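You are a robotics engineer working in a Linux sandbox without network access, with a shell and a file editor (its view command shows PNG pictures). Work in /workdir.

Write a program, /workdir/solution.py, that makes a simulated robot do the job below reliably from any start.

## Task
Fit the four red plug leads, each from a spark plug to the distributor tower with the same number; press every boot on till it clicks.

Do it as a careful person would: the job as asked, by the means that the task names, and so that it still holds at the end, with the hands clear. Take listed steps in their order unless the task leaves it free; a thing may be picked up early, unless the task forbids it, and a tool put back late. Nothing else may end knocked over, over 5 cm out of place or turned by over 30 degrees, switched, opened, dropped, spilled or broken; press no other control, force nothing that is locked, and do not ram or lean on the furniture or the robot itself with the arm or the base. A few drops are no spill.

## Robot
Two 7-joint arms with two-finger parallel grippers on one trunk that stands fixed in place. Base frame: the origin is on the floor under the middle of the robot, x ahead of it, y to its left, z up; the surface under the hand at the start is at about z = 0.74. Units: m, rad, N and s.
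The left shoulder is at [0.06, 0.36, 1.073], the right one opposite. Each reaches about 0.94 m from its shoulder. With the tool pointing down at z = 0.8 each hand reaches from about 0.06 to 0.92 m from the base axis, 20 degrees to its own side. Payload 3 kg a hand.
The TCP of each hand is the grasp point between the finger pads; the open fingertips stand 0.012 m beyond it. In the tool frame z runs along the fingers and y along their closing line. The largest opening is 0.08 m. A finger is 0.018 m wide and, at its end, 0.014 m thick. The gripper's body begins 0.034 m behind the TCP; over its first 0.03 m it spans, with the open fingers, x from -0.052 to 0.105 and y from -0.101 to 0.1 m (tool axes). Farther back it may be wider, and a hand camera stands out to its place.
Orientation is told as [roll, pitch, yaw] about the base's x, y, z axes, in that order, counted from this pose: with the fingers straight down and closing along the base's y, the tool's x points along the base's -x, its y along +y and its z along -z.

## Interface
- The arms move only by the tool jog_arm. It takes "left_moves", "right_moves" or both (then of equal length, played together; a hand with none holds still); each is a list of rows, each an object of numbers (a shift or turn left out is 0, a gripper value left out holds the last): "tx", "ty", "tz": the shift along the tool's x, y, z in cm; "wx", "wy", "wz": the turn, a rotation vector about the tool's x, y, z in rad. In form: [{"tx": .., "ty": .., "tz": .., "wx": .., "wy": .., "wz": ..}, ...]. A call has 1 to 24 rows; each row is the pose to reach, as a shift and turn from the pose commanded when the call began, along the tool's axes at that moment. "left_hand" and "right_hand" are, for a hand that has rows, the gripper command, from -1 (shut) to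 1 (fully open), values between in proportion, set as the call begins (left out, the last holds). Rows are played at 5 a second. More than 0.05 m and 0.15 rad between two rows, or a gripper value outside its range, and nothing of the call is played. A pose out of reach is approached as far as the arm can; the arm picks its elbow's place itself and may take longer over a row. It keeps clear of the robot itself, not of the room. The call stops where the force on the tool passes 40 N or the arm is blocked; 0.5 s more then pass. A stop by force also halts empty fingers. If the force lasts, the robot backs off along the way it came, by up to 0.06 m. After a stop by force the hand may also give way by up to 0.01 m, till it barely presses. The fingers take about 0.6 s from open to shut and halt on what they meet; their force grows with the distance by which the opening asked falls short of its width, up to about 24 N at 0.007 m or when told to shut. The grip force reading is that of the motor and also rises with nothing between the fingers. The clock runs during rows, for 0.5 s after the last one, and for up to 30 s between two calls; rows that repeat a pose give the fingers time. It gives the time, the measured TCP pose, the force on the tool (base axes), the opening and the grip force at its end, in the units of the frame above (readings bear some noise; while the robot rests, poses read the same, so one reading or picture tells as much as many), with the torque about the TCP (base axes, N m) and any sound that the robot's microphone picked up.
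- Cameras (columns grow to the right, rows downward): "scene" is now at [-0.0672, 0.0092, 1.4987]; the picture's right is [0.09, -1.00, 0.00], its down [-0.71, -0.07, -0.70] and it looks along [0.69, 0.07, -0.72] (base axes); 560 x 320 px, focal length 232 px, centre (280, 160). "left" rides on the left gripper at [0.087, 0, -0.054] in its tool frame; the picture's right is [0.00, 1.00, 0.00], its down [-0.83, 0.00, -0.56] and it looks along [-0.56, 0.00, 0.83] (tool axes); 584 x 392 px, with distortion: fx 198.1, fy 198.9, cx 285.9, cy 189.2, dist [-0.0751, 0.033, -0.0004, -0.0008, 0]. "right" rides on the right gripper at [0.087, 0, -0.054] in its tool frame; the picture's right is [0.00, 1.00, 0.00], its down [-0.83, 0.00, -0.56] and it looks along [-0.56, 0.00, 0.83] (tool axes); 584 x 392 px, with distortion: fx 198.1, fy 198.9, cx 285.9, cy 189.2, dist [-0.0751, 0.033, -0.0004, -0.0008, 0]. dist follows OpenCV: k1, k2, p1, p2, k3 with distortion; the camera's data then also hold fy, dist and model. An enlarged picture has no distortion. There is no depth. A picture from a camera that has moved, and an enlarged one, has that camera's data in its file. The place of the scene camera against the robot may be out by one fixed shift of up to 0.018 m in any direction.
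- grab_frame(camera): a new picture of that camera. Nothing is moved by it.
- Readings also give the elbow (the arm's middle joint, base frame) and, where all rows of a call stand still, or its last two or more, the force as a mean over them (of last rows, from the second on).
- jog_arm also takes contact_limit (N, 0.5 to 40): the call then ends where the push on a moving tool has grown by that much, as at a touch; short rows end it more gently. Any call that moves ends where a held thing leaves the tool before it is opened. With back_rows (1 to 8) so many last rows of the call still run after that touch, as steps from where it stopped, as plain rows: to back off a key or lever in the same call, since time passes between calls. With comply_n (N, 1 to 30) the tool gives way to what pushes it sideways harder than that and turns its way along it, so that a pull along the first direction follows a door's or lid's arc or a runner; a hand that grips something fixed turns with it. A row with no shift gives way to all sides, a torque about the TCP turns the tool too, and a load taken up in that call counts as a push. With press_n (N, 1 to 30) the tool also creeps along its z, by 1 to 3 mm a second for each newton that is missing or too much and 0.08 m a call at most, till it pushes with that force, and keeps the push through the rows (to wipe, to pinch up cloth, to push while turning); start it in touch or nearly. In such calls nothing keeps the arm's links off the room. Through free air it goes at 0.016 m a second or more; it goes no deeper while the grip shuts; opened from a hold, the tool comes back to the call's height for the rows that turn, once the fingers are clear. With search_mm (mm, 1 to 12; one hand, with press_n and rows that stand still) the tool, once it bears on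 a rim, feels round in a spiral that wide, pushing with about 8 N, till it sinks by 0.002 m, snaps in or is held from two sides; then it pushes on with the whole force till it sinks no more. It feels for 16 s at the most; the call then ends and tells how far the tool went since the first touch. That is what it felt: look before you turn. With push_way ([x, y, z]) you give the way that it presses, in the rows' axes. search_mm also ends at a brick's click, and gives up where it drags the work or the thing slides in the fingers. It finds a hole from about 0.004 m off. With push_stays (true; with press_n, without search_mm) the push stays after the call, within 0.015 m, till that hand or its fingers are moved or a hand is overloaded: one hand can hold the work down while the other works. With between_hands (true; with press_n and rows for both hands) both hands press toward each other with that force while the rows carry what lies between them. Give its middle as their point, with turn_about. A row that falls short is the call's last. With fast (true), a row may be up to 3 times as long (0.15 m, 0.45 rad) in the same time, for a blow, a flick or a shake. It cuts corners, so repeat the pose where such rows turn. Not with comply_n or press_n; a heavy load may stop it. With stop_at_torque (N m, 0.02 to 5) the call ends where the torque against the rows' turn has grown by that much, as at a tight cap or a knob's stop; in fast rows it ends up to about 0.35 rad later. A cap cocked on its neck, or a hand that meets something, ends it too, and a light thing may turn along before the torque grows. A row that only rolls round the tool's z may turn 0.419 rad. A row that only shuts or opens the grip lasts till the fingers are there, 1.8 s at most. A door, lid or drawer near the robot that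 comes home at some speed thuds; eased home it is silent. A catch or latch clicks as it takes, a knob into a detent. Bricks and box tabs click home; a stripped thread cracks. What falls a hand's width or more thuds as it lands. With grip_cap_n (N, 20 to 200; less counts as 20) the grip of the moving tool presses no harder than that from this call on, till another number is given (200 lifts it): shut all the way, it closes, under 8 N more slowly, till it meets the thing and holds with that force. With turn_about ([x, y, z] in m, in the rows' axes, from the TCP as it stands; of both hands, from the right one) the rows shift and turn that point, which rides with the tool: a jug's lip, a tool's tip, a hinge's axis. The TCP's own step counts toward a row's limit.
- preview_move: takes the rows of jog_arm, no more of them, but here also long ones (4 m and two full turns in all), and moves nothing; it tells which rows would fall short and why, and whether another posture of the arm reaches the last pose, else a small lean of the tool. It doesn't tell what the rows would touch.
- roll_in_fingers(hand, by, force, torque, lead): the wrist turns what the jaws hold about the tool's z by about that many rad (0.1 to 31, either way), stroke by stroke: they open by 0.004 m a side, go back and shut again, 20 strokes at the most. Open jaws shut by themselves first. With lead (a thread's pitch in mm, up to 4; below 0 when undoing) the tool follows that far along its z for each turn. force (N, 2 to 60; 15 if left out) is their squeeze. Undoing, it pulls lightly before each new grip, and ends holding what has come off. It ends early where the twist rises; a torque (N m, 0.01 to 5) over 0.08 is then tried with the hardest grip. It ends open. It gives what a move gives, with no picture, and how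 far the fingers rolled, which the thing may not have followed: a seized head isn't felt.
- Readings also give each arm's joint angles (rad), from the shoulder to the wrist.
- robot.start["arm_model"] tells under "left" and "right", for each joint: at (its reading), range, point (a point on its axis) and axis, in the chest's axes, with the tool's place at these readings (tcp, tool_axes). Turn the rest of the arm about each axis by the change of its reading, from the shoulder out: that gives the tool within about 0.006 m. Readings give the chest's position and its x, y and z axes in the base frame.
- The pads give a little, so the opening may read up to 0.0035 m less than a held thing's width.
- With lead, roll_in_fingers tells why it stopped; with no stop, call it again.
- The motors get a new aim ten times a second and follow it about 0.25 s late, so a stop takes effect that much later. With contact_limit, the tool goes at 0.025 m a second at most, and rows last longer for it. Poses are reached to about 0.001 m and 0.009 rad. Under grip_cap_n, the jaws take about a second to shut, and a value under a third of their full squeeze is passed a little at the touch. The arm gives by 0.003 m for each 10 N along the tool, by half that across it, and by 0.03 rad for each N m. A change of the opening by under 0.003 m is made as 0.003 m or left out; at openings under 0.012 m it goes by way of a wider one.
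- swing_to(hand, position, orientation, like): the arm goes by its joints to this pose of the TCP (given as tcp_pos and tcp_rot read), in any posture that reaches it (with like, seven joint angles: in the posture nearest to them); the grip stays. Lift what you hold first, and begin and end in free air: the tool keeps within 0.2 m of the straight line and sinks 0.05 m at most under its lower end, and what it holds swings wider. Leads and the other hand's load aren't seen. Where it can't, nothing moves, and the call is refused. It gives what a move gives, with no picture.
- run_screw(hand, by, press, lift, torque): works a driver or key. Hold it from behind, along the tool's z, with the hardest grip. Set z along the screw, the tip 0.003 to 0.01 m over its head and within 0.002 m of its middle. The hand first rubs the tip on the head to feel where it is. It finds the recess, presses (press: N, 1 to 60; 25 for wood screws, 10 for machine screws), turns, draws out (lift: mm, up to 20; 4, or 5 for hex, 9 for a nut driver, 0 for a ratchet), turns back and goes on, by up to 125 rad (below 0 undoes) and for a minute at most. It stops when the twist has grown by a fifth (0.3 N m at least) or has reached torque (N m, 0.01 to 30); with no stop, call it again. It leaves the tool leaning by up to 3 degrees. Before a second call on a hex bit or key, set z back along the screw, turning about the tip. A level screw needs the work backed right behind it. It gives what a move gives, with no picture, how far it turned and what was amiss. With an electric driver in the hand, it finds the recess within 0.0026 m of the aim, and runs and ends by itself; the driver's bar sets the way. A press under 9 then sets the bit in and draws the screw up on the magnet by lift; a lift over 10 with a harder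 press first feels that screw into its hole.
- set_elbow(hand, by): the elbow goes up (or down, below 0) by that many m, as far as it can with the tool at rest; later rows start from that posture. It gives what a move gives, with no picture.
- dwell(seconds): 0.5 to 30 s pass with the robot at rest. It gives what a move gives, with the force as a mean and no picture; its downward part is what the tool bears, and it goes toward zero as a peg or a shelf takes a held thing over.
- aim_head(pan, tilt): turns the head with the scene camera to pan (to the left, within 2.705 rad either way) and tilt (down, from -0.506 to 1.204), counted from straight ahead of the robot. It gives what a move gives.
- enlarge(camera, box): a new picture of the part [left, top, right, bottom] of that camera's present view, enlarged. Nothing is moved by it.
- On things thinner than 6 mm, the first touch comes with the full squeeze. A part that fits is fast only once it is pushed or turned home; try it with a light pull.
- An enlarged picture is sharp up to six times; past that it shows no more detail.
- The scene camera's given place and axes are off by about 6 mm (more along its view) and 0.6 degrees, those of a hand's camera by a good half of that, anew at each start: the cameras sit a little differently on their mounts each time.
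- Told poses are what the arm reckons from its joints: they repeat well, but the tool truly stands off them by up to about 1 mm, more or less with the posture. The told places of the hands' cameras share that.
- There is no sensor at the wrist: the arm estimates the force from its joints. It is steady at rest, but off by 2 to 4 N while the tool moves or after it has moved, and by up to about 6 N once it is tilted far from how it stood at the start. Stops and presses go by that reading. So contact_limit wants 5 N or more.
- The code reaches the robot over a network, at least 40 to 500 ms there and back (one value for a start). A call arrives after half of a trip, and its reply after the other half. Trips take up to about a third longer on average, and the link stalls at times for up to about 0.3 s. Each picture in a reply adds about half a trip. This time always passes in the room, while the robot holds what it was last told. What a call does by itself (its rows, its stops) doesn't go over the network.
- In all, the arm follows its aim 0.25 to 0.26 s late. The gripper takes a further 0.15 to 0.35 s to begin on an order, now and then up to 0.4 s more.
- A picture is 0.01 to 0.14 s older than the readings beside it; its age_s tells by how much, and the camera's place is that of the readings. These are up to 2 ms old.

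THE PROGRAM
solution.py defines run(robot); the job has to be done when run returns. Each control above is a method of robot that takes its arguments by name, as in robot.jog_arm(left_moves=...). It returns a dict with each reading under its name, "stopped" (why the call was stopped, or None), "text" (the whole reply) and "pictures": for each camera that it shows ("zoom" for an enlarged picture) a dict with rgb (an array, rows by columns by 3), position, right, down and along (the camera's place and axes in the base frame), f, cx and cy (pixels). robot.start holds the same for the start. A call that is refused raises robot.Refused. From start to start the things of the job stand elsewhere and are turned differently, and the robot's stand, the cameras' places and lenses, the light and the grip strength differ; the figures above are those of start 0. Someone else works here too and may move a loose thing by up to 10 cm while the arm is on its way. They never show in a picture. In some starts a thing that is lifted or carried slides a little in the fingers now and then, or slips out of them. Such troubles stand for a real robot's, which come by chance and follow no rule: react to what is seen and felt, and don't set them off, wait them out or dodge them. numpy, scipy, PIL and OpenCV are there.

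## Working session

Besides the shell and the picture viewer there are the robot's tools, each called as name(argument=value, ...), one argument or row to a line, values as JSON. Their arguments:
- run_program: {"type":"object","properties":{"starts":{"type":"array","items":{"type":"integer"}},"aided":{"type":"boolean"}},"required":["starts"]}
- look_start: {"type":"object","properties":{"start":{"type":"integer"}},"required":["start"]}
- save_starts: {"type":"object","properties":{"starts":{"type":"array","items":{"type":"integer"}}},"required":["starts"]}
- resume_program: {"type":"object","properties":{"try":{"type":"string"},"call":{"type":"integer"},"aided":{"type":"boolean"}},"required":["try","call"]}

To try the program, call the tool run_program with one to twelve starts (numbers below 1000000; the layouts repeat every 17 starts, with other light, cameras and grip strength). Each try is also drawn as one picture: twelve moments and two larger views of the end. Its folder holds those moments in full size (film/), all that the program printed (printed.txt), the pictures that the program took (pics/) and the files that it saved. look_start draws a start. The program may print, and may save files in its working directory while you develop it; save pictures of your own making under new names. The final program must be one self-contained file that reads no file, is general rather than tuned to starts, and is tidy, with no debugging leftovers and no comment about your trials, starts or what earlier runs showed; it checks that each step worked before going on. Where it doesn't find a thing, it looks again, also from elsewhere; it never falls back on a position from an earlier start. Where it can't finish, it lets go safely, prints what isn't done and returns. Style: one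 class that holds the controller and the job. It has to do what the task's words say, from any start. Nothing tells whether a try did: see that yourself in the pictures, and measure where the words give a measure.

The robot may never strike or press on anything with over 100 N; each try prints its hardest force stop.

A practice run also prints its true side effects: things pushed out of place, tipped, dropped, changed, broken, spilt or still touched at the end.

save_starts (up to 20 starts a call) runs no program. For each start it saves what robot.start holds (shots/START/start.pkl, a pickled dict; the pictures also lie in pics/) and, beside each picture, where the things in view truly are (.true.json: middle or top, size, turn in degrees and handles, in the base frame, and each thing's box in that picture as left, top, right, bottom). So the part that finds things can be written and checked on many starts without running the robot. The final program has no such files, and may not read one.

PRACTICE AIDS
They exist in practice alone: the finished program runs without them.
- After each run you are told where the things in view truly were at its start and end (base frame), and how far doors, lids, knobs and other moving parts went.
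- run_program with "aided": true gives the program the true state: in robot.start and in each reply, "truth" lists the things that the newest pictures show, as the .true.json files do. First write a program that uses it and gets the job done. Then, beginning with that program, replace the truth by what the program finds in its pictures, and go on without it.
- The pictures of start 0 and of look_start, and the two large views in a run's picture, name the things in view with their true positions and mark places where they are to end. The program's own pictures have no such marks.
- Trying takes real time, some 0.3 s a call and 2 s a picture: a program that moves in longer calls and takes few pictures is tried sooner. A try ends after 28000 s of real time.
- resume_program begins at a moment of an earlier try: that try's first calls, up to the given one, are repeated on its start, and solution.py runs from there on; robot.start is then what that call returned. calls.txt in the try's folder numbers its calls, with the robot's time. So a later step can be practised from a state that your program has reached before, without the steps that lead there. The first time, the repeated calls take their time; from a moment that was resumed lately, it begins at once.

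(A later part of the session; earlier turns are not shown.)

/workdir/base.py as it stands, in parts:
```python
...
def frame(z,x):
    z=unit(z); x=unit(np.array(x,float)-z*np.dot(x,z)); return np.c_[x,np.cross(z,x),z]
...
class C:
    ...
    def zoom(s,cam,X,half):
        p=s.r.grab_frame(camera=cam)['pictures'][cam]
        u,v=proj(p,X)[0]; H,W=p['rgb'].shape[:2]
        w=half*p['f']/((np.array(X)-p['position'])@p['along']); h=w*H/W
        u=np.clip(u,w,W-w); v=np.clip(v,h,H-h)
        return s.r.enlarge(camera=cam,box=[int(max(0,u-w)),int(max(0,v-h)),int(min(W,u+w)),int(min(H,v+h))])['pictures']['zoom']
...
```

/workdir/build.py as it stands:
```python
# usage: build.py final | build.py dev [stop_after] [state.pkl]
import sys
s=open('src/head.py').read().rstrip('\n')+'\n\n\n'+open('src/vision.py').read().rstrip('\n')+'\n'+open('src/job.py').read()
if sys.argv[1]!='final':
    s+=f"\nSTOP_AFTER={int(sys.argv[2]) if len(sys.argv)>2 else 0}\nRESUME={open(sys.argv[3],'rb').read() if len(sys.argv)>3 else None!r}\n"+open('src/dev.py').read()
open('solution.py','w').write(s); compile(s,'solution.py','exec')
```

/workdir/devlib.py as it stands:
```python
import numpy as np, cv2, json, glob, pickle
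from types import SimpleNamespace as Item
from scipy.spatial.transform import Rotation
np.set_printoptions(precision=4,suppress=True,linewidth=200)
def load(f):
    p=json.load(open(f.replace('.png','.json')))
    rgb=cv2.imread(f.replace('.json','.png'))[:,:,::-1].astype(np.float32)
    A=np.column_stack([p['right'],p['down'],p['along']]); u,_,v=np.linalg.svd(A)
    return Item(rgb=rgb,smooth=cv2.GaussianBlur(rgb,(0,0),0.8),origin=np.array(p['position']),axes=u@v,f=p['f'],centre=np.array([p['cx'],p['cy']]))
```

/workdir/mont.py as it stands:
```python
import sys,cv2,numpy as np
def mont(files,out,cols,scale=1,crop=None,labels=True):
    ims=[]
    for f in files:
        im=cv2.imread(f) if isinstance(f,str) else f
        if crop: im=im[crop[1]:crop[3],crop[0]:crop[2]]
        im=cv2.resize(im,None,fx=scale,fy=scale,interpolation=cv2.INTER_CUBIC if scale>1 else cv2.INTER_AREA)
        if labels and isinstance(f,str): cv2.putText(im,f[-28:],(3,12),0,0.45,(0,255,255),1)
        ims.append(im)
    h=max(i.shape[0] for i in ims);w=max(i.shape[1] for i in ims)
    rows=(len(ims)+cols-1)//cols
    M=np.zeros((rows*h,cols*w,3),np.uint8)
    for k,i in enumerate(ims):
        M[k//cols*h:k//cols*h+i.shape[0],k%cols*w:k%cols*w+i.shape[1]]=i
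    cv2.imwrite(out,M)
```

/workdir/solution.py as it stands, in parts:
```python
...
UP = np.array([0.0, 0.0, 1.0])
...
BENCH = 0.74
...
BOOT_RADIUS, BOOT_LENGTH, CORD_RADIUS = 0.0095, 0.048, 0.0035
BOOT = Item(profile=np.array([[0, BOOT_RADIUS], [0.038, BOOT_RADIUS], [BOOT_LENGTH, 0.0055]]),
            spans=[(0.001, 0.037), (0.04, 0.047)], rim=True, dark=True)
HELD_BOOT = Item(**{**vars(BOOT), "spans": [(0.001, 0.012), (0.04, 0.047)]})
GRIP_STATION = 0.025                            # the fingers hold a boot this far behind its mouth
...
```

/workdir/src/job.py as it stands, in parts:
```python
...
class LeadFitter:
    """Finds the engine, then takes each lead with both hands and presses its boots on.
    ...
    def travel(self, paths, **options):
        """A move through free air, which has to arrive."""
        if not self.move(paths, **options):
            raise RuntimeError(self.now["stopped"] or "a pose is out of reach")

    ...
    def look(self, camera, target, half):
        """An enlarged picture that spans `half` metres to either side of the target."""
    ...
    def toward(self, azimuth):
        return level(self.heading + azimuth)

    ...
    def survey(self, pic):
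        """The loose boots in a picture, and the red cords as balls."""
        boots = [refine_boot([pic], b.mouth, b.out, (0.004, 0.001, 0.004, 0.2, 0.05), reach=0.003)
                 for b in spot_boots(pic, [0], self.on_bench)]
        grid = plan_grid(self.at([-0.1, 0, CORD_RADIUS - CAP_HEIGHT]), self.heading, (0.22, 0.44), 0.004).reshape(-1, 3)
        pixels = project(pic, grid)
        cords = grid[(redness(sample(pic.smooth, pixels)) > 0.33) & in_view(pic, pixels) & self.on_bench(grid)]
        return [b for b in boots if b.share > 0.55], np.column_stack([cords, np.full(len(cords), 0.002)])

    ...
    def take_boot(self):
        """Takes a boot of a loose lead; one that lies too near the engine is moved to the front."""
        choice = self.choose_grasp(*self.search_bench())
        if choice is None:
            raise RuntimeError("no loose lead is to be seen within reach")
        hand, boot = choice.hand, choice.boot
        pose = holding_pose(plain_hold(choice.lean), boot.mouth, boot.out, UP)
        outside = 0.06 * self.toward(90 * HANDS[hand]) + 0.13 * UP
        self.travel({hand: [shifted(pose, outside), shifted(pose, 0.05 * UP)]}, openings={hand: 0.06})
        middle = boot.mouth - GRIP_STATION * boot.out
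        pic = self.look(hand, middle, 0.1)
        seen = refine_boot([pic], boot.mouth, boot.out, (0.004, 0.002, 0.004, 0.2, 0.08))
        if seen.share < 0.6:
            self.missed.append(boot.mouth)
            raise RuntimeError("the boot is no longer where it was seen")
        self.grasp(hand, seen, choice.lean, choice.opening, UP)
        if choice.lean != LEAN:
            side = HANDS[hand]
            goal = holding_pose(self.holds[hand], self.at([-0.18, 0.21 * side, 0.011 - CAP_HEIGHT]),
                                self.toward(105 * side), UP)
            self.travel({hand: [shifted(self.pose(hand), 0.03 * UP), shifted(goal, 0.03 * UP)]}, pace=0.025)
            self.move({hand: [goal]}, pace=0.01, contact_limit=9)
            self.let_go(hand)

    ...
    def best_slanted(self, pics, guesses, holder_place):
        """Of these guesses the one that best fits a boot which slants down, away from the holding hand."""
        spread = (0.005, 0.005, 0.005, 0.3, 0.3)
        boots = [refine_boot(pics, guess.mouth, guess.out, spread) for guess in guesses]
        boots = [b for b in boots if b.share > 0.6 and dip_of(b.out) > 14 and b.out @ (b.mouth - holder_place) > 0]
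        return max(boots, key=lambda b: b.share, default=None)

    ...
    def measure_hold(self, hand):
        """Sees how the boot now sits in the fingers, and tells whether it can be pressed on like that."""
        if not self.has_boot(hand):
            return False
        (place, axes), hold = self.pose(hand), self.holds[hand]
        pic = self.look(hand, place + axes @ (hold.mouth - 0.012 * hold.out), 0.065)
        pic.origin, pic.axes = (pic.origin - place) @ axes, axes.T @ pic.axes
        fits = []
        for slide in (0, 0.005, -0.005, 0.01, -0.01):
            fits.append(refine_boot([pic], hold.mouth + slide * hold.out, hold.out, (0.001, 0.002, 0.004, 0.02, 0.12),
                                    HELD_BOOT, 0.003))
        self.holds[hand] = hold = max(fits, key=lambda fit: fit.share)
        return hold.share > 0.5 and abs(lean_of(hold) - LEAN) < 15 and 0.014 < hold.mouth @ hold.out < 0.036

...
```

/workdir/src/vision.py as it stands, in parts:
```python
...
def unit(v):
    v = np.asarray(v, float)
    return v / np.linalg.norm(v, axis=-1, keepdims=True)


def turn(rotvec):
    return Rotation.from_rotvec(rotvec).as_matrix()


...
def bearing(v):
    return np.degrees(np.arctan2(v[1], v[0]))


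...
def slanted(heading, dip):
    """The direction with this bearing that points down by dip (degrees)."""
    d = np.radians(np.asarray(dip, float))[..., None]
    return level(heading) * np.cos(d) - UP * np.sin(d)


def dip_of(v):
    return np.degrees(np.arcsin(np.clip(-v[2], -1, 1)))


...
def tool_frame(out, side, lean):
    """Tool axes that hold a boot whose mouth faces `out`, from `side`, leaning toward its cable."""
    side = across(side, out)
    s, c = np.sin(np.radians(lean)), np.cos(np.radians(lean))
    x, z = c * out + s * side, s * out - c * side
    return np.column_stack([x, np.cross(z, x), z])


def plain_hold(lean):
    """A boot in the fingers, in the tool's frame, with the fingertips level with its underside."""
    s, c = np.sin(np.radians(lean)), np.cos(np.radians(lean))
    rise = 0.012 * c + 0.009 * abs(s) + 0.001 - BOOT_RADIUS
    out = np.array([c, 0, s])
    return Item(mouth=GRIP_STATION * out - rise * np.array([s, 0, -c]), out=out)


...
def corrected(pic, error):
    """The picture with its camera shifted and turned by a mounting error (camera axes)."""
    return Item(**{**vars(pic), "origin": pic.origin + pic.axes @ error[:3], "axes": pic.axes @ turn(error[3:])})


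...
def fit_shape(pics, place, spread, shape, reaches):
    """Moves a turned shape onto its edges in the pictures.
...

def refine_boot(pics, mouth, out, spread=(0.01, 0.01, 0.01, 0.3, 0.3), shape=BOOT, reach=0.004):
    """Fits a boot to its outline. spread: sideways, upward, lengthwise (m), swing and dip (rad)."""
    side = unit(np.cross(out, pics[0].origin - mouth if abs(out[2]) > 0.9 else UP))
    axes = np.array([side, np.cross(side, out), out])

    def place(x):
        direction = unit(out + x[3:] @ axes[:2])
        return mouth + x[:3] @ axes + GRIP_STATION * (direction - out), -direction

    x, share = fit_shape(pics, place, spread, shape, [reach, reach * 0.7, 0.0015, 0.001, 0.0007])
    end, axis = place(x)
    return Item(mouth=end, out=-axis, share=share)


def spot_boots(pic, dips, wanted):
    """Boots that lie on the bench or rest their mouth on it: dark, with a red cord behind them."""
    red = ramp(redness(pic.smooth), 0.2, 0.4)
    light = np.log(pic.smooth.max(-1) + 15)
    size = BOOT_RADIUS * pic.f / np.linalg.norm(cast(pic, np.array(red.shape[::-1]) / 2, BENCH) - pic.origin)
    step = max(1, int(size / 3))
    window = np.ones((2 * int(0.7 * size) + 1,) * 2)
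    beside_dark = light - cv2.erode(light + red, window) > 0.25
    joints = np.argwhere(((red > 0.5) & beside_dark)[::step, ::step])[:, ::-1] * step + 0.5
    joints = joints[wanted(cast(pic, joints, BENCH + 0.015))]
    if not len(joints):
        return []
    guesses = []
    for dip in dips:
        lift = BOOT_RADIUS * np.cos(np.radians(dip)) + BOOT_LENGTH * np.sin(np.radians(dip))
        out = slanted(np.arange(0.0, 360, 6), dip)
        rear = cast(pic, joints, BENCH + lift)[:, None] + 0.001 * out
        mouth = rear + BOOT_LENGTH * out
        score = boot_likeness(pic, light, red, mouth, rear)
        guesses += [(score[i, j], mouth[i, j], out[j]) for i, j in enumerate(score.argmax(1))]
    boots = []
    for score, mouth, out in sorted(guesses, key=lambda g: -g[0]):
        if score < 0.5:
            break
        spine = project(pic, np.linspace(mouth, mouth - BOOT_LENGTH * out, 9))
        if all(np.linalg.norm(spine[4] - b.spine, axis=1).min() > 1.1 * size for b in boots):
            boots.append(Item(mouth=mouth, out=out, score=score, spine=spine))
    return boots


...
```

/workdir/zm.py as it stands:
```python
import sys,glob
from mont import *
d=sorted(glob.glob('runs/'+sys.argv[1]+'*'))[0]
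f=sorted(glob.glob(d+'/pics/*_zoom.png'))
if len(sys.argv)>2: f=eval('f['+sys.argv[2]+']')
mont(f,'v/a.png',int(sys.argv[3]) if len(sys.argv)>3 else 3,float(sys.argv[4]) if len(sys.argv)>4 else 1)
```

View /workdir/runs/009_start5/film.png

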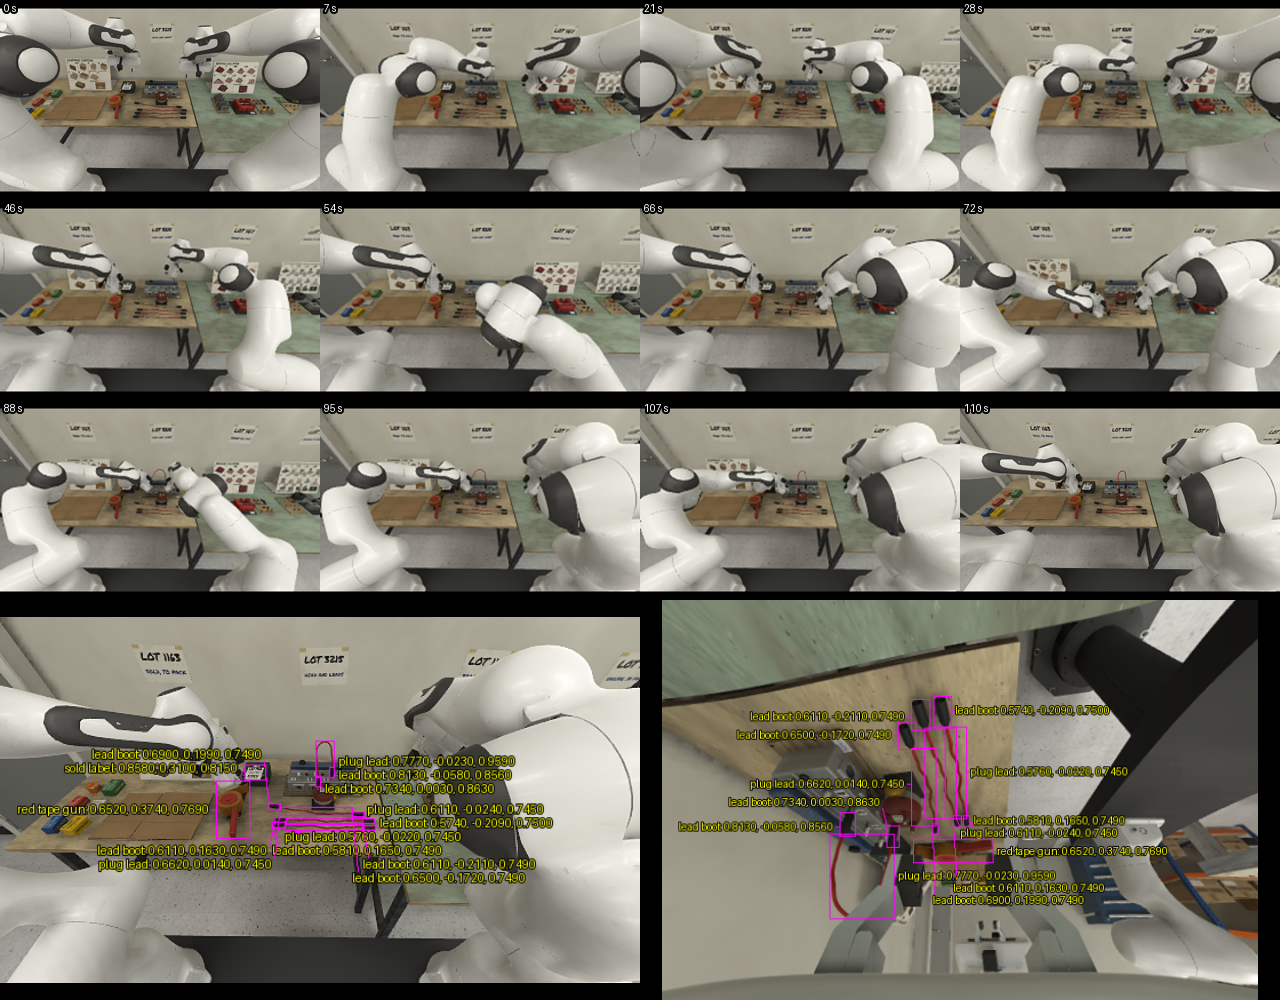

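```bash
cd /workdir; grep -v enlarge runs/009_start13/log.txt | tail -n +20 | cut -c1-300 | grep -v survey; python3 zm.py 009_start13 7: 5 0.68
```

```text
18 L 30.3 4 [0.5663, 0.1959, 0.755] [0.0, 0.693, -1.541] F [-0.1, 0.7, 4.2] w 0.0362 q [-0.1, 0.8, 0.6, 1.9, -1.1, 1.3, -0.3]  
19 L 31.6 2 [0.566, 0.1955, 0.755] [0.0, 0.693, -1.541] F [-1.2, 0.8, 4.5] w 0.0179 q [-0.1, 0.8, 0.6, 1.9, -1.1, 1.3, -0.3]  
  ## take_boot [] -> None  cpu 1.0
== advance (2, 4) at call 19
20 L 35.2 15 [0.551, 0.1159, 0.9977] [-0.002, -0.784, -1.571] F [2.1, 1.7, -1.0] w 0.0179 q [-1.2, 0.9, 1.5, 2.4, -0.2, 0.5, -1.2]  
  ## choose_landing [right] -> [ 0.5515 -0.1004  0.7402]  cpu 0.1
22 L 38.5 10 [0.551, 0.0807, 0.9055] [0.008, -0.784, -1.571] F [0.9, 0.4, -0.4] w 0.0179 q [-0.9, 0.9, 1.2, 2.4, -0.3, 0.3, -1.2]  
  ## best_slanted [] -> {mouth=[ 0.5589 -0.1125  0.7225] out=[ 0.1005 -0.0321 -0.9944] share=0.9697}  cpu 0.2
24 R 41.9 7 [0.5581, -0.1317, 0.8262] [-0.003, -0.085, 1.611] F [-0.2, 0.2, 1.2] w 0.06 q [0.1, 0.4, 0.3, 2.2, -0.1, 0.5, -1.2]  
  ## best_slanted [] -> None  cpu 0.4
  !! take_far_boot RuntimeError('the free boot of the lead was not found again from close by')
== advance (2, 4) at call 25
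26 R 45.6 9 [0.5432, -0.2996, 1.0334] [-0.002, -0.35, 1.407] F [0.8, -0.1, 1.8] w 0.06 q [-0.1, -0.2, 0.1, 2.4, 0.5, 0.9, -1.7]  
27 L 47.2 5 [0.551, 0.1163, 0.9987] [-0.005, -0.785, -1.569] F [0.4, 0.1, -2.1] w 0.0179 q [-1.2, 0.9, 1.5, 2.4, -0.2, 0.5, -1.2]  
  ## choose_landing [right] -> [ 0.5616 -0.1403  0.7402]  cpu 0.1
29 L 51.2 13 [0.5617, 0.0405, 0.905] [0.004, -0.787, -1.568] F [1.6, 0.3, 1.0] w 0.0179 q [-0.8, 0.9, 1.2, 2.3, -0.3, 0.3, -1.2]  
  ## best_slanted [] -> {mouth=[ 0.5846 -0.1445  0.7245] out=[ 0.031   0.0453 -0.9985] share=1.0000}  cpu 0.2
31 R 53.6 7 [0.5835, -0.1641, 0.8277] [0.004, -0.089, 1.695] F [0.0, -0.2, 0.3] w 0.06 q [0.1, 0.4, 0.2, 2.2, 0.0, 0.5, -1.4]  
  ## best_slanted [] -> None  cpu 0.5
  !! take_far_boot RuntimeError('the free boot of the lead was not found again from close by')
== advance (2, 4) at call 32
33 R 56.4 8 [0.5416, -0.2997, 1.034] [0.002, -0.352, 1.398] F [1.9, 0.8, 1.1] w 0.06 q [-0.1, -0.2, 0.1, 2.4, 0.5, 0.9, -1.7]  
34 L 58.2 6 [0.551, 0.1158, 0.9985] [-0.003, -0.789, -1.567] F [2.5, -0.6, -0.9] w 0.0179 q [-1.2, 0.9, 1.5, 2.4, -0.2, 0.5, -1.2]  
  ## choose_landing [right] -> [ 0.5916 -0.1403  0.7402]  cpu 0.1
36 L 62.1 13 [0.5913, 0.0417, 0.9053] [-0.005, -0.789, -1.565] F [-0.2, 0.8, 0.3] w 0.0179 q [-0.7, 1.0, 1.2, 2.2, -0.3, 0.3, -1.2]  
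  ## best_slanted [] -> {mouth=[ 0.6124 -0.1258  0.7274] out=[-0.0506  0.1984 -0.9788] share=1.0000}  cpu 0.3
38 R 64.7 7 [0.6123, -0.1453, 0.8309] [0.0, -0.087, 1.693] F [0.0, -1.3, 0.5] w 0.06 q [0.3, 0.5, 0.1, 2.1, 0.1, 0.6, -1.4]  
  ## best_slanted [] -> None  cpu 0.5
  !! take_far_boot RuntimeError('the free boot of the lead was not found again from close by')
== advance (2, 4) at call 39
40 R 68.0 9 [0.5415, -0.2999, 1.0333] [-0.002, -0.354, 1.402] F [0.6, -0.9, 0.7] w 0.06 q [0.0, -0.2, -0.0, 2.4, 0.4, 0.9, -1.7]  
41 L 69.9 7 [0.5509, 0.1156, 0.9987] [0.003, -0.782, -1.576] F [2.2, -1.1, -0.8] w 0.0179 q [-1.2, 0.9, 1.5, 2.4, -0.2, 0.5, -1.2]  
  ## choose_landing [right] -> [ 0.5115 -0.1205  0.7402]  cpu 0.1
43 L 73.6 12 [0.5112, 0.0608, 0.9056] [0.001, -0.789, -1.563] F [0.2, 1.6, 1.7] w 0.0179 q [-0.9, 0.9, 1.3, 2.5, -0.3, 0.2, -1.2]  
  ## best_slanted [] -> {mouth=[ 0.5273 -0.1325  0.7252] out=[ 0.0199 -0.0017 -0.9998] share=1.0000}  cpu 0.2
45 R 76.0 7 [0.5267, -0.1514, 0.8287] [-0.002, -0.087, 1.655] F [1.2, -1.3, 0.8] w 0.06 q [0.3, 0.3, 0.1, 2.4, 0.1, 0.4, -1.4]  
  ## best_slanted [] -> {mouth=[ 0.5244 -0.1319  0.7289] out=[ 0.0283 -0.0037 -0.9996] share=0.6061}  cpu 0.5
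47 R 80.3 15 [0.5635, -0.1377, 0.7897] [0.002, -0.759, 3.009] F [2.5, 0.0, 1.4] w 0.06 q [-0.0, 0.9, 0.4, 1.6, 0.0, 1.4, -2.7]  
48 R 81.2 2 [0.5512, -0.1312, 0.7786] [-0.004, -0.707, 3.026] F [5.8, 3.5, 15.5] w 0.0419 q [-0.0, 0.8, 0.4, 1.7, 0.0, 1.3, -2.7]  
  !! take_far_boot RuntimeError('a pose is out of reach')
== advance (2, 4) at call 48
49 R 85.4 18 [0.5487, -0.3048, 1.0259] [0.057, -0.347, 1.368] F [1.2, -0.9, 0.8] w 0.0419 q [-0.3, -0.1, 0.3, 2.3, 0.5, 1.0, -1.7]  
  !! take_far_boot RuntimeError('a pose is out of reach')
== advance (2, 4) at call 49
50 R 86.3 2 [0.5419, -0.3001, 1.0341] [-0.003, -0.349, 1.4] F [1.8, 0.8, 1.1] w 0.0419 q [-0.2, -0.2, 0.3, 2.4, 0.5, 0.9, -1.7]  
51 L 87.9 5 [0.551, 0.1157, 0.9998] [0.0, -0.787, -1.564] F [2.5, -0.8, -0.8] w 0.0179 q [-1.2, 0.9, 1.5, 2.4, -0.2, 0.5, -1.2]  
  ## choose_landing [right] -> [ 0.5313 -0.0404  0.7402]  cpu 0.1
53 L 91.0 10 [0.5305, 0.1417, 0.9051] [0.002, -0.785, -1.572] F [1.7, 0.0, 2.0] w 0.0179 q [-1.1, 0.9, 1.3, 2.5, -0.3, 0.3, -1.3]  
  ## best_slanted [] -> {mouth=[ 0.5464 -0.0786  0.7241] out=[ 0.0448 -0.1628 -0.9856] share=0.9293}  cpu 0.1
55 R 93.5 8 [0.5448, -0.0973, 0.8265] [0.003, -0.08, 1.642] F [0.5, -0.1, 1.1] w 0.06 q [0.2, 0.4, 0.3, 2.2, -0.1, 0.5, -1.1]  
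  ## best_slanted [] -> None  cpu 0.2
  !! take_far_boot RuntimeError('the free boot of the lead was not found again from close by')
== advance (2, 4) at call 56
```

View /workdir/v/a.png

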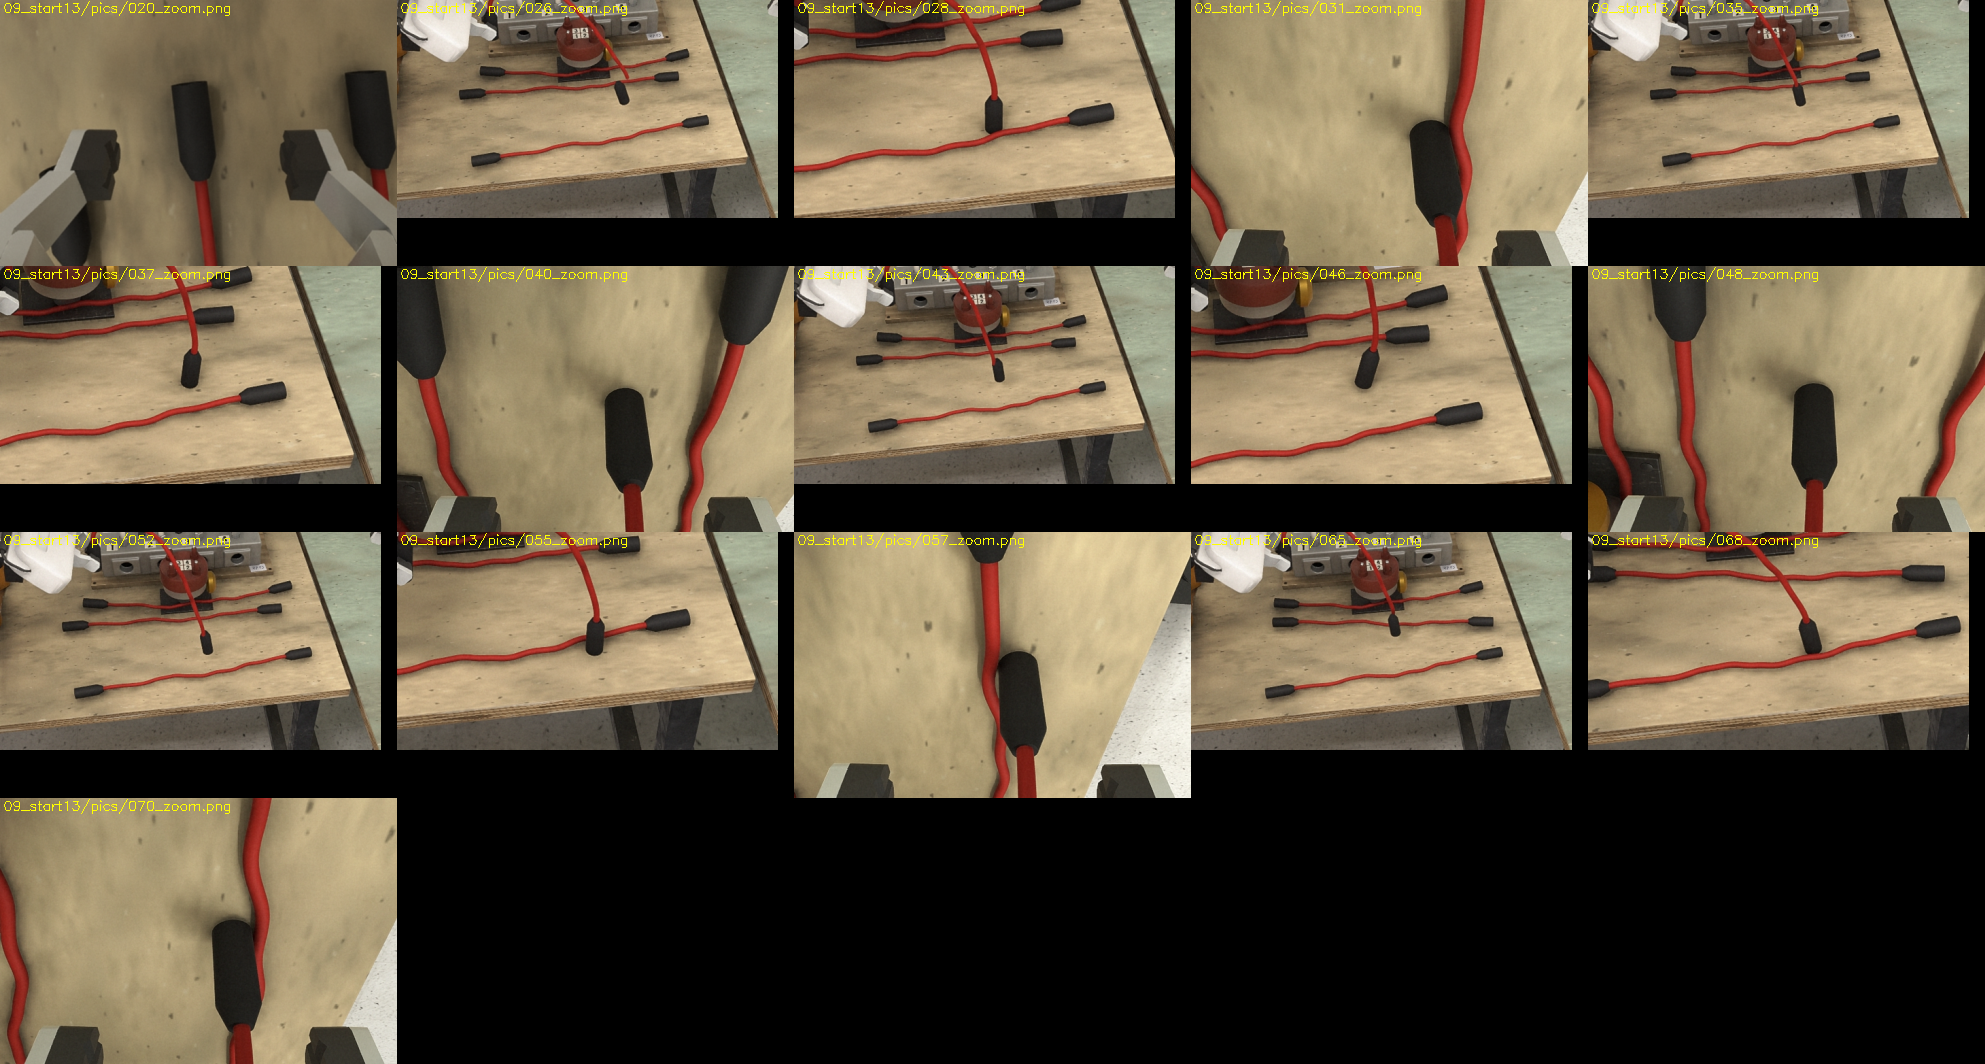

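```bash
cd /workdir; python3 - <<'E'
s=open('src/vision.py').read()
a=s.index('def refine_boot'); b=s.index('def spot_boots')
s=s[:a]+'''def refine_lying(pics, boot, height=0.0015, reach=0.004):
    """Fits a boot to its outline, with the rim of its mouth on the bench or about `height` off it."""
    def place(x):
        out = slanted(bearing(boot.out) + x[3], dip_of(boot.out) + x[4])
        middle = boot.mouth + x[:3] - GRIP_STATION * boot.out
        mouth = middle + GRIP_STATION * out
        mouth[2] = BENCH + BOOT_RADIUS * np.hypot(*out[:2]) + x[2]
        return mouth, -out

    x, share = fit_shape(pics, place, (0.005, 0.005, height, 15, 12), BOOT, [reach, 0.7 * reach, 0.0015, 0.001, 0.0007])
    mouth, axis = place(x)
    return Item(mouth=mouth, out=-axis, share=share)


def refine_held(pic, hold, slide):
    """Fits the boot between the fingers to its outline in a picture given in the tool's frame."""
    def place(x):
        out = turn([0, x[3], x[4]]) @ hold.out
        return hold.mouth + x[:3] + slide * hold.out + GRIP_STATION * (out - hold.out), -out

    x, share = fit_shape([pic], place, (0.003, 0.001, 0.003, 0.12, 0.01), HELD_BOOT, [0.003, 0.002, 0.001, 0.0007, 0.0005])
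    mouth, axis = place(x)
    return Item(mouth=mouth, out=-axis, share=share)


'''+s[b:]
s=s.replace("0.009 * abs(s) + 0.001 - BOOT_RADIUS","0.009 * abs(s) + 0.0018 - BOOT_RADIUS")
open('src/vision.py','w').write(s)
s=open('src/job.py').read()
s=s.replace('''[refine_boot([pic], b.mouth, b.out, (0.004, 0.001, 0.004, 0.2, 0.05), reach=0.003)
                 for b in spot_boots(pic, [0], self.on_bench)]''','''[refine_lying([pic], boot, 0.0003, 0.003) for boot in spot_boots(pic, [0], self.on_bench)]''')
s=s.replace("refine_boot([pic], boot.mouth, boot.out, (0.004, 0.002, 0.004, 0.2, 0.08))","refine_lying([pic], boot, 0.0007)")
s=s.replace('''        spread = (0.005, 0.005, 0.005, 0.3, 0.3)
        boots = [refine_boot(pics, guess.mouth, guess.out, spread) for guess in guesses]
''','''        boots = [refine_lying(pics, guess, 0.0005 * len(pics)) for guess in guesses]
''')
s=s.replace('''        fits = []
        for slide in (0, 0.005, -0.005, 0.01, -0.01):
            fits.append(refine_boot([pic], hold.mouth + slide * hold.out, hold.out, (0.001, 0.002, 0.004, 0.02, 0.12),
                                    HELD_BOOT, 0.003))
''','''        fits = [refine_held(pic, hold, slide) for slide in (0, 0.005, -0.005, 0.01, -0.01)]
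''')
open('src/job.py','w').write(s)
E
python3 build.py dev 50 runs/009_start13/state019.pkl; cat >> solution.py <<'E'

def exp(self):
    holder='left'; hold=self.holds[holder]; outward=self.toward(90)
    for dipH,steps in ((90,[(0,0),(.03,0),(.05,0),(.07,0),(.09,0)]),(90,[(0,0),(.03,-.02),(.05,-.035),(.07,-.05)]),(50,[(0,0),(.03,0),(.06,-.02),(.09,-.03)])):
        out=slanted(90,dipH); side=unit(outward+UP)
        base=np.array([.55,.08,.905])
        R=tool_frame(out,side,45)
        self.travel({holder:[(base+.11*UP,R)]},pace=.03)
        for dy,dz in steps:
            p=base+[0,dy,dz]
            self.travel({holder:[(p,R)]},pace=.015)
            pic=self.look('scene',np.array([.55,-.1,.76]),.2)
            gs=spot_boots(pic,[25,45,65,85],lambda X:np.linalg.norm(X-[.55,-.1,.75],axis=1)<.1)
            bs=[refine_lying([pic],g,.0003) for g in gs]; b=max(bs,key=lambda b:b.share+.002*dip_of(b.out))
            print(dipH,dy,dz,b.mouth-p,round(dip_of(b.out)),round(bearing(b.out)),round(b.share,2))
LeadFitter.work=exp
E
```

```text
(no output)
```

resume_program(
  try="009_start13",
  call=20,
)

```text
start 13: the program ran to its end; ended at 63 s after 29 calls; force stops 0; side effects: ht1 a is still touched; picture: runs/010_start13/film.png
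truly, at the start (base frame, m): plug lead middle [0.516, -0.025, 0.745]; lead boot middle [0.497, 0.161, 0.749], turned 6.0 degrees; lead boot middle [0.535, -0.211, 0.749], turned -175.0 degrees; plug lead middle [0.57, 0.01, 0.745]; lead boot middle [0.566, 0.197, 0.749], turned 2.0 degrees; lead boot middle [0.574, -0.177, 0.749], turned -180.0 degrees; plug lead middle [0.697, -0.027, 0.749]; lead boot middle [0.713, 0.158, 0.75], turned -176.0 degrees; lead boot middle [0.713, -0.213, 0.75], turned -12.0 degrees; plug lead middle [0.657, 0.007, 0.745]; lead boot middle [0.657, 0.194, 0.749], turned 0.0 degrees; lead boot middle [0.656, -0.18, 0.749], turned 179.0 degrees; red tape gun middle [0.652, 0.374, 0.769], turned 10.0 degrees; caliper pad middle [0.617, -0.545, 0.78], turned -90.0 degrees; caliper pad middle [0.665, -0.545, 0.78], turned -90.0 degrees; sold label middle [0.858, 0.31, 0.815], turned -90.0 degrees
truly, at the end (base frame, m): plug lead middle [0.516, -0.025, 0.745]; lead boot middle [0.497, 0.161, 0.749], turned 6.0 degrees; lead boot middle [0.535, -0.211, 0.749], turned -175.0 degrees; plug lead middle [0.558, 0.009, 0.885]; lead boot middle [0.551, 0.167, 0.871], turned -84.0 degrees; lead boot middle [0.569, -0.092, 0.764], turned -90.0 degrees; plug lead middle [0.697, -0.027, 0.749]; lead boot middle [0.713, 0.158, 0.75], turned -176.0 degrees; lead boot middle [0.713, -0.213, 0.75], turned -12.0 degrees; plug lead middle [0.657, 0.007, 0.745]; lead boot middle [0.657, 0.194, 0.749], turned 0.0 degrees; lead boot middle [0.656, -0.18, 0.749], turned 179.0 degrees; red tape gun middle [0.652, 0.374, 0.769], turned 10.0 degrees; sold label middle [0.858, 0.31, 0.815], turned -90.0 degrees; caliper pad middle [0.617, -0.545, 0.78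], turned -90.0 degrees; caliper pad middle [0.665, -0.545, 0.78], turned -90.0 degrees
truly, parts that move: shipping carton right bottom flap turns from 90 (shut) to 0 (open) degrees: -0 at the start, -0 to -0 on the way, -0 at the end
90 0 0 [ 0.0033 -0.2115 -0.1634] 79 -65 0.57
90 0.03 0 [ 0.0025 -0.2407 -0.1614] 67 -72 0.79
90 0.05 0 [ 0.0038 -0.2506 -0.1608] 63 -84 0.72
90 0.07 0 [ 0.0042 -0.25   -0.1608] 63 -84 0.88
90 0.09 0 [ 0.0034 -0.2497 -0.1609] 63 -82 0.92
90 0 0 [ 0.0111 -0.1786 -0.1642] 84 34 0.79
90 0.03 -0.02 [ 0.0111 -0.2085 -0.1446] 87 -13 0.76
90 0.05 -0.035 [ 0.023  -0.2341 -0.1254] 60 -15 0.76
90 0.07 -0.05 [ 0.0105 -0.2552 -0.1121] 71 -66 0.65
50 0 0 [ 0.0198 -0.1753 -0.1592] 51 64 0.56
50 0.03 0 [ 0.0206 -0.2041 -0.1609] 64 62 0.48
50 0.06 -0.02 [ 0.0209 -0.2334 -0.1425] 74 59 0.65
50 0.09 -0.03 [ 0.0212 -0.2633 -0.1347] 87 -10 0.54
Not fitted: leads [1, 2, 3, 4].
```

```bash
cd /workdir; python3 - <<'E'
from mont import *
import glob
f=sorted(glob.glob('runs/010_start13/pics/*zoom.png'))[-13:]
mont(f,'v/a.png',5,1.1,crop=(100,20,460,280))
E
```

```text
(no output)
```

View /workdir/v/a.png

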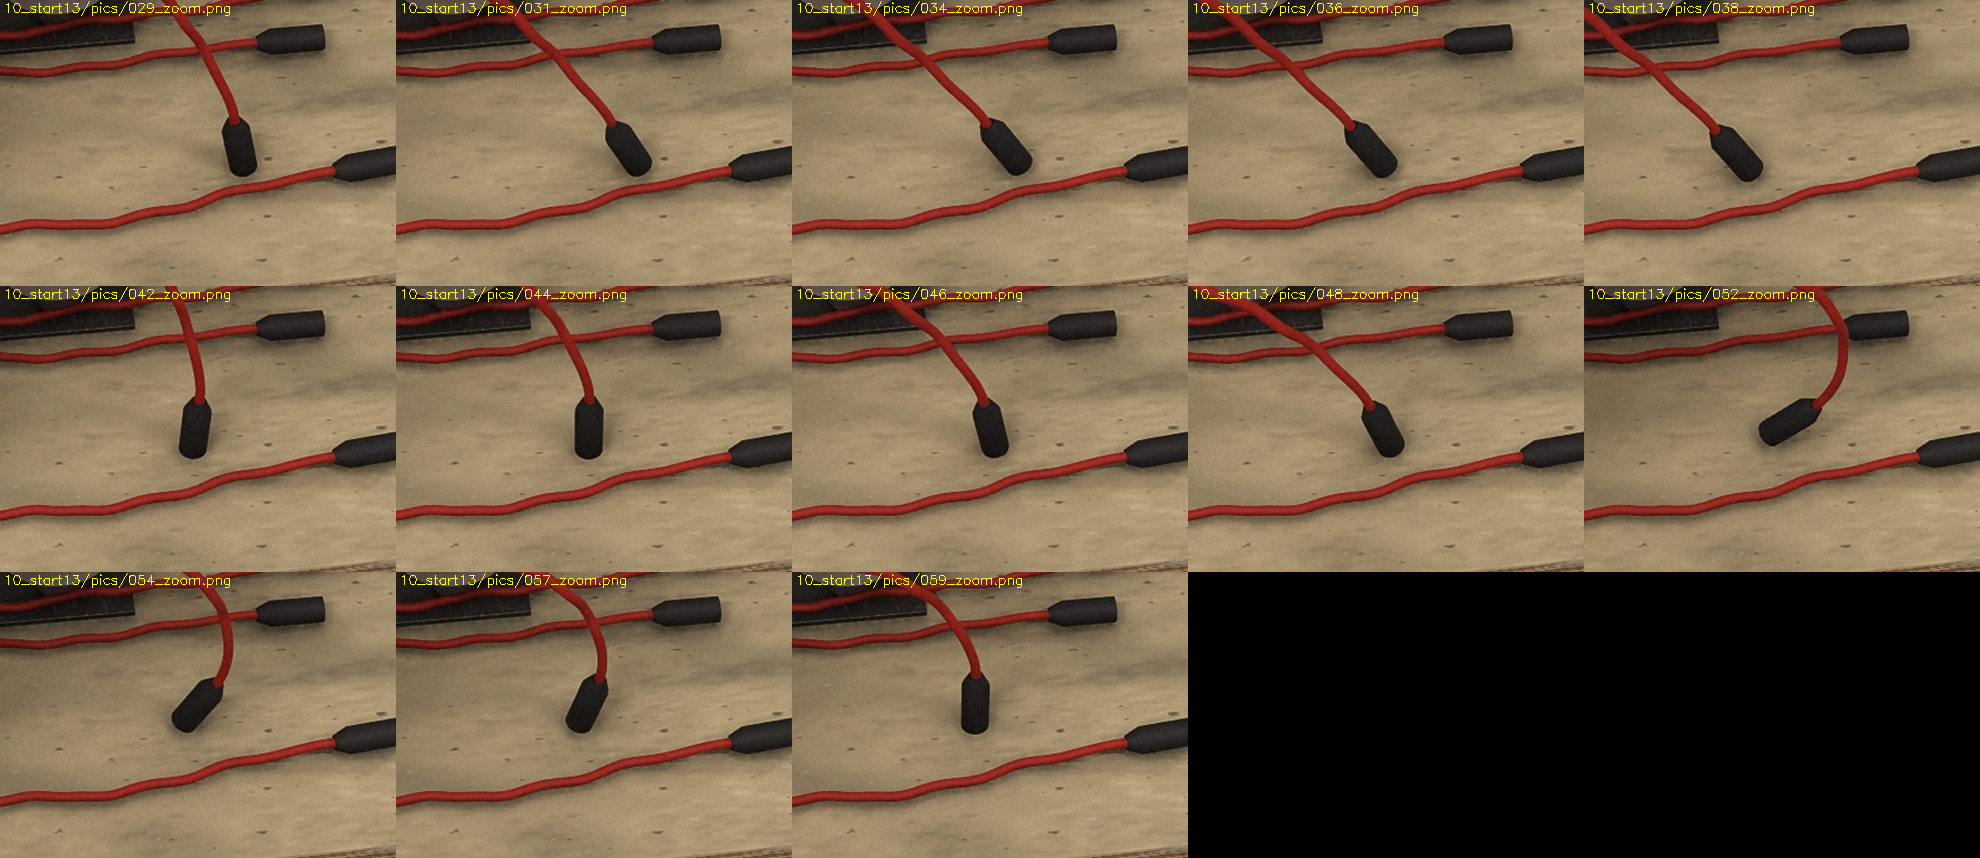

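```bash
cd /workdir; cat >> devlib.py <<'E'
def overlay(p,end,axis,shape,G,half=45,scale=4,centre=None):
    c=G['project'](p,end+axis*0.024 if centre is None else centre); x0,y0=int(c[0]-half),int(c[1]-half)
    im=cv2.warpAffine(p.rgb[:,:,::-1].astype(np.uint8),np.array([[scale,0,-(x0-.5)*scale-.5],[0,scale,-(y0-.5)*scale-.5]],float),(int(2*half*scale),)*2,flags=cv2.INTER_CUBIC)
    im=(255*(im/255.)**0.6).astype(np.uint8)
    pts=G['project'](p,G['outline'](p,end,axis,shape.profile,shape.spans,shape.rim)[0])
    for q in (pts-[x0,y0])*scale: cv2.circle(im,tuple(np.round(q-.5).astype(int)),1,(0,255,0),-1)
    return im
E
cat > t_sl.py <<'E'
from devlib import *
exec(open('src/head.py').read()); exec(open('src/vision.py').read())
from mont import mont
st=pickle.load(open('runs/009_start13/state019.pkl','rb')); ims=[]
for f in sorted(glob.glob('runs/010_start13/pics/*zoom.png'))[-13:]:
    pic=corrected(load(f),st['errors']['scene'])
    gs=spot_boots(pic,[25,45,65,85],lambda X:np.linalg.norm(X-[.55,-.1,.75],axis=1)<.1)
    bs=[(refine_lying([pic],g,.0003),g) for g in gs]; b,g=max(bs,key=lambda b:b[0].share+.002*dip_of(b[0].out))
    print(len(gs),g.mouth,round(dip_of(g.out)),round(bearing(g.out)),'->',b.mouth,round(dip_of(b.out)),round(bearing(b.out)),round(b.share,2))
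    ims.append(overlay(pic,b.mouth,-b.out,BOOT,globals()))
mont(ims,'v/a.png',5,1)
E
python3 t_sl.py
```

```text
2 [ 0.5495 -0.1271  0.7398] 85 -78 -> [ 0.5533 -0.1315  0.7416] 79 -65 0.57
2 [ 0.5488 -0.1325  0.7431] 65 -96 -> [ 0.5525 -0.1307  0.7436] 67 -72 0.79
2 [ 0.5527 -0.1186  0.7431] 65 -90 -> [ 0.5538 -0.1206  0.7442] 63 -84 0.72
2 [ 0.5514 -0.0984  0.7431] 65 -90 -> [ 0.5542 -0.1     0.7442] 63 -84 0.88
2 [ 0.5521 -0.0784  0.7431] 65 -84 -> [ 0.5534 -0.0797  0.7441] 63 -82 0.92
2 [ 0.5631 -0.1011  0.7398] 85 6 -> [ 0.5611 -0.0986  0.7408] 84 34 0.79
2 [ 0.5618 -0.1021  0.7398] 85 -54 -> [ 0.5611 -0.0985  0.7404] 87 -13 0.76
2 [ 0.5753 -0.1067  0.7431] 65 -24 -> [ 0.573  -0.1041  0.7446] 60 -15 0.76
2 [ 0.5673 -0.1076  0.7431] 65 -48 -> [ 0.5605 -0.1052  0.7429] 71 -66 0.65
2 [ 0.5668 -0.0909  0.746 ] 45 84 -> [ 0.5698 -0.0953  0.7458] 51 64 0.56
2 [ 0.5728 -0.0955  0.7431] 65 60 -> [ 0.5706 -0.0941  0.7441] 64 62 0.48
2 [ 0.5611 -0.0911  0.7431] 65 132 -> [ 0.5709 -0.0934  0.7425] 74 59 0.65
2 [ 0.5708 -0.0943  0.7398] 85 -48 -> [ 0.5712 -0.0933  0.7403] 87 -10 0.54
```

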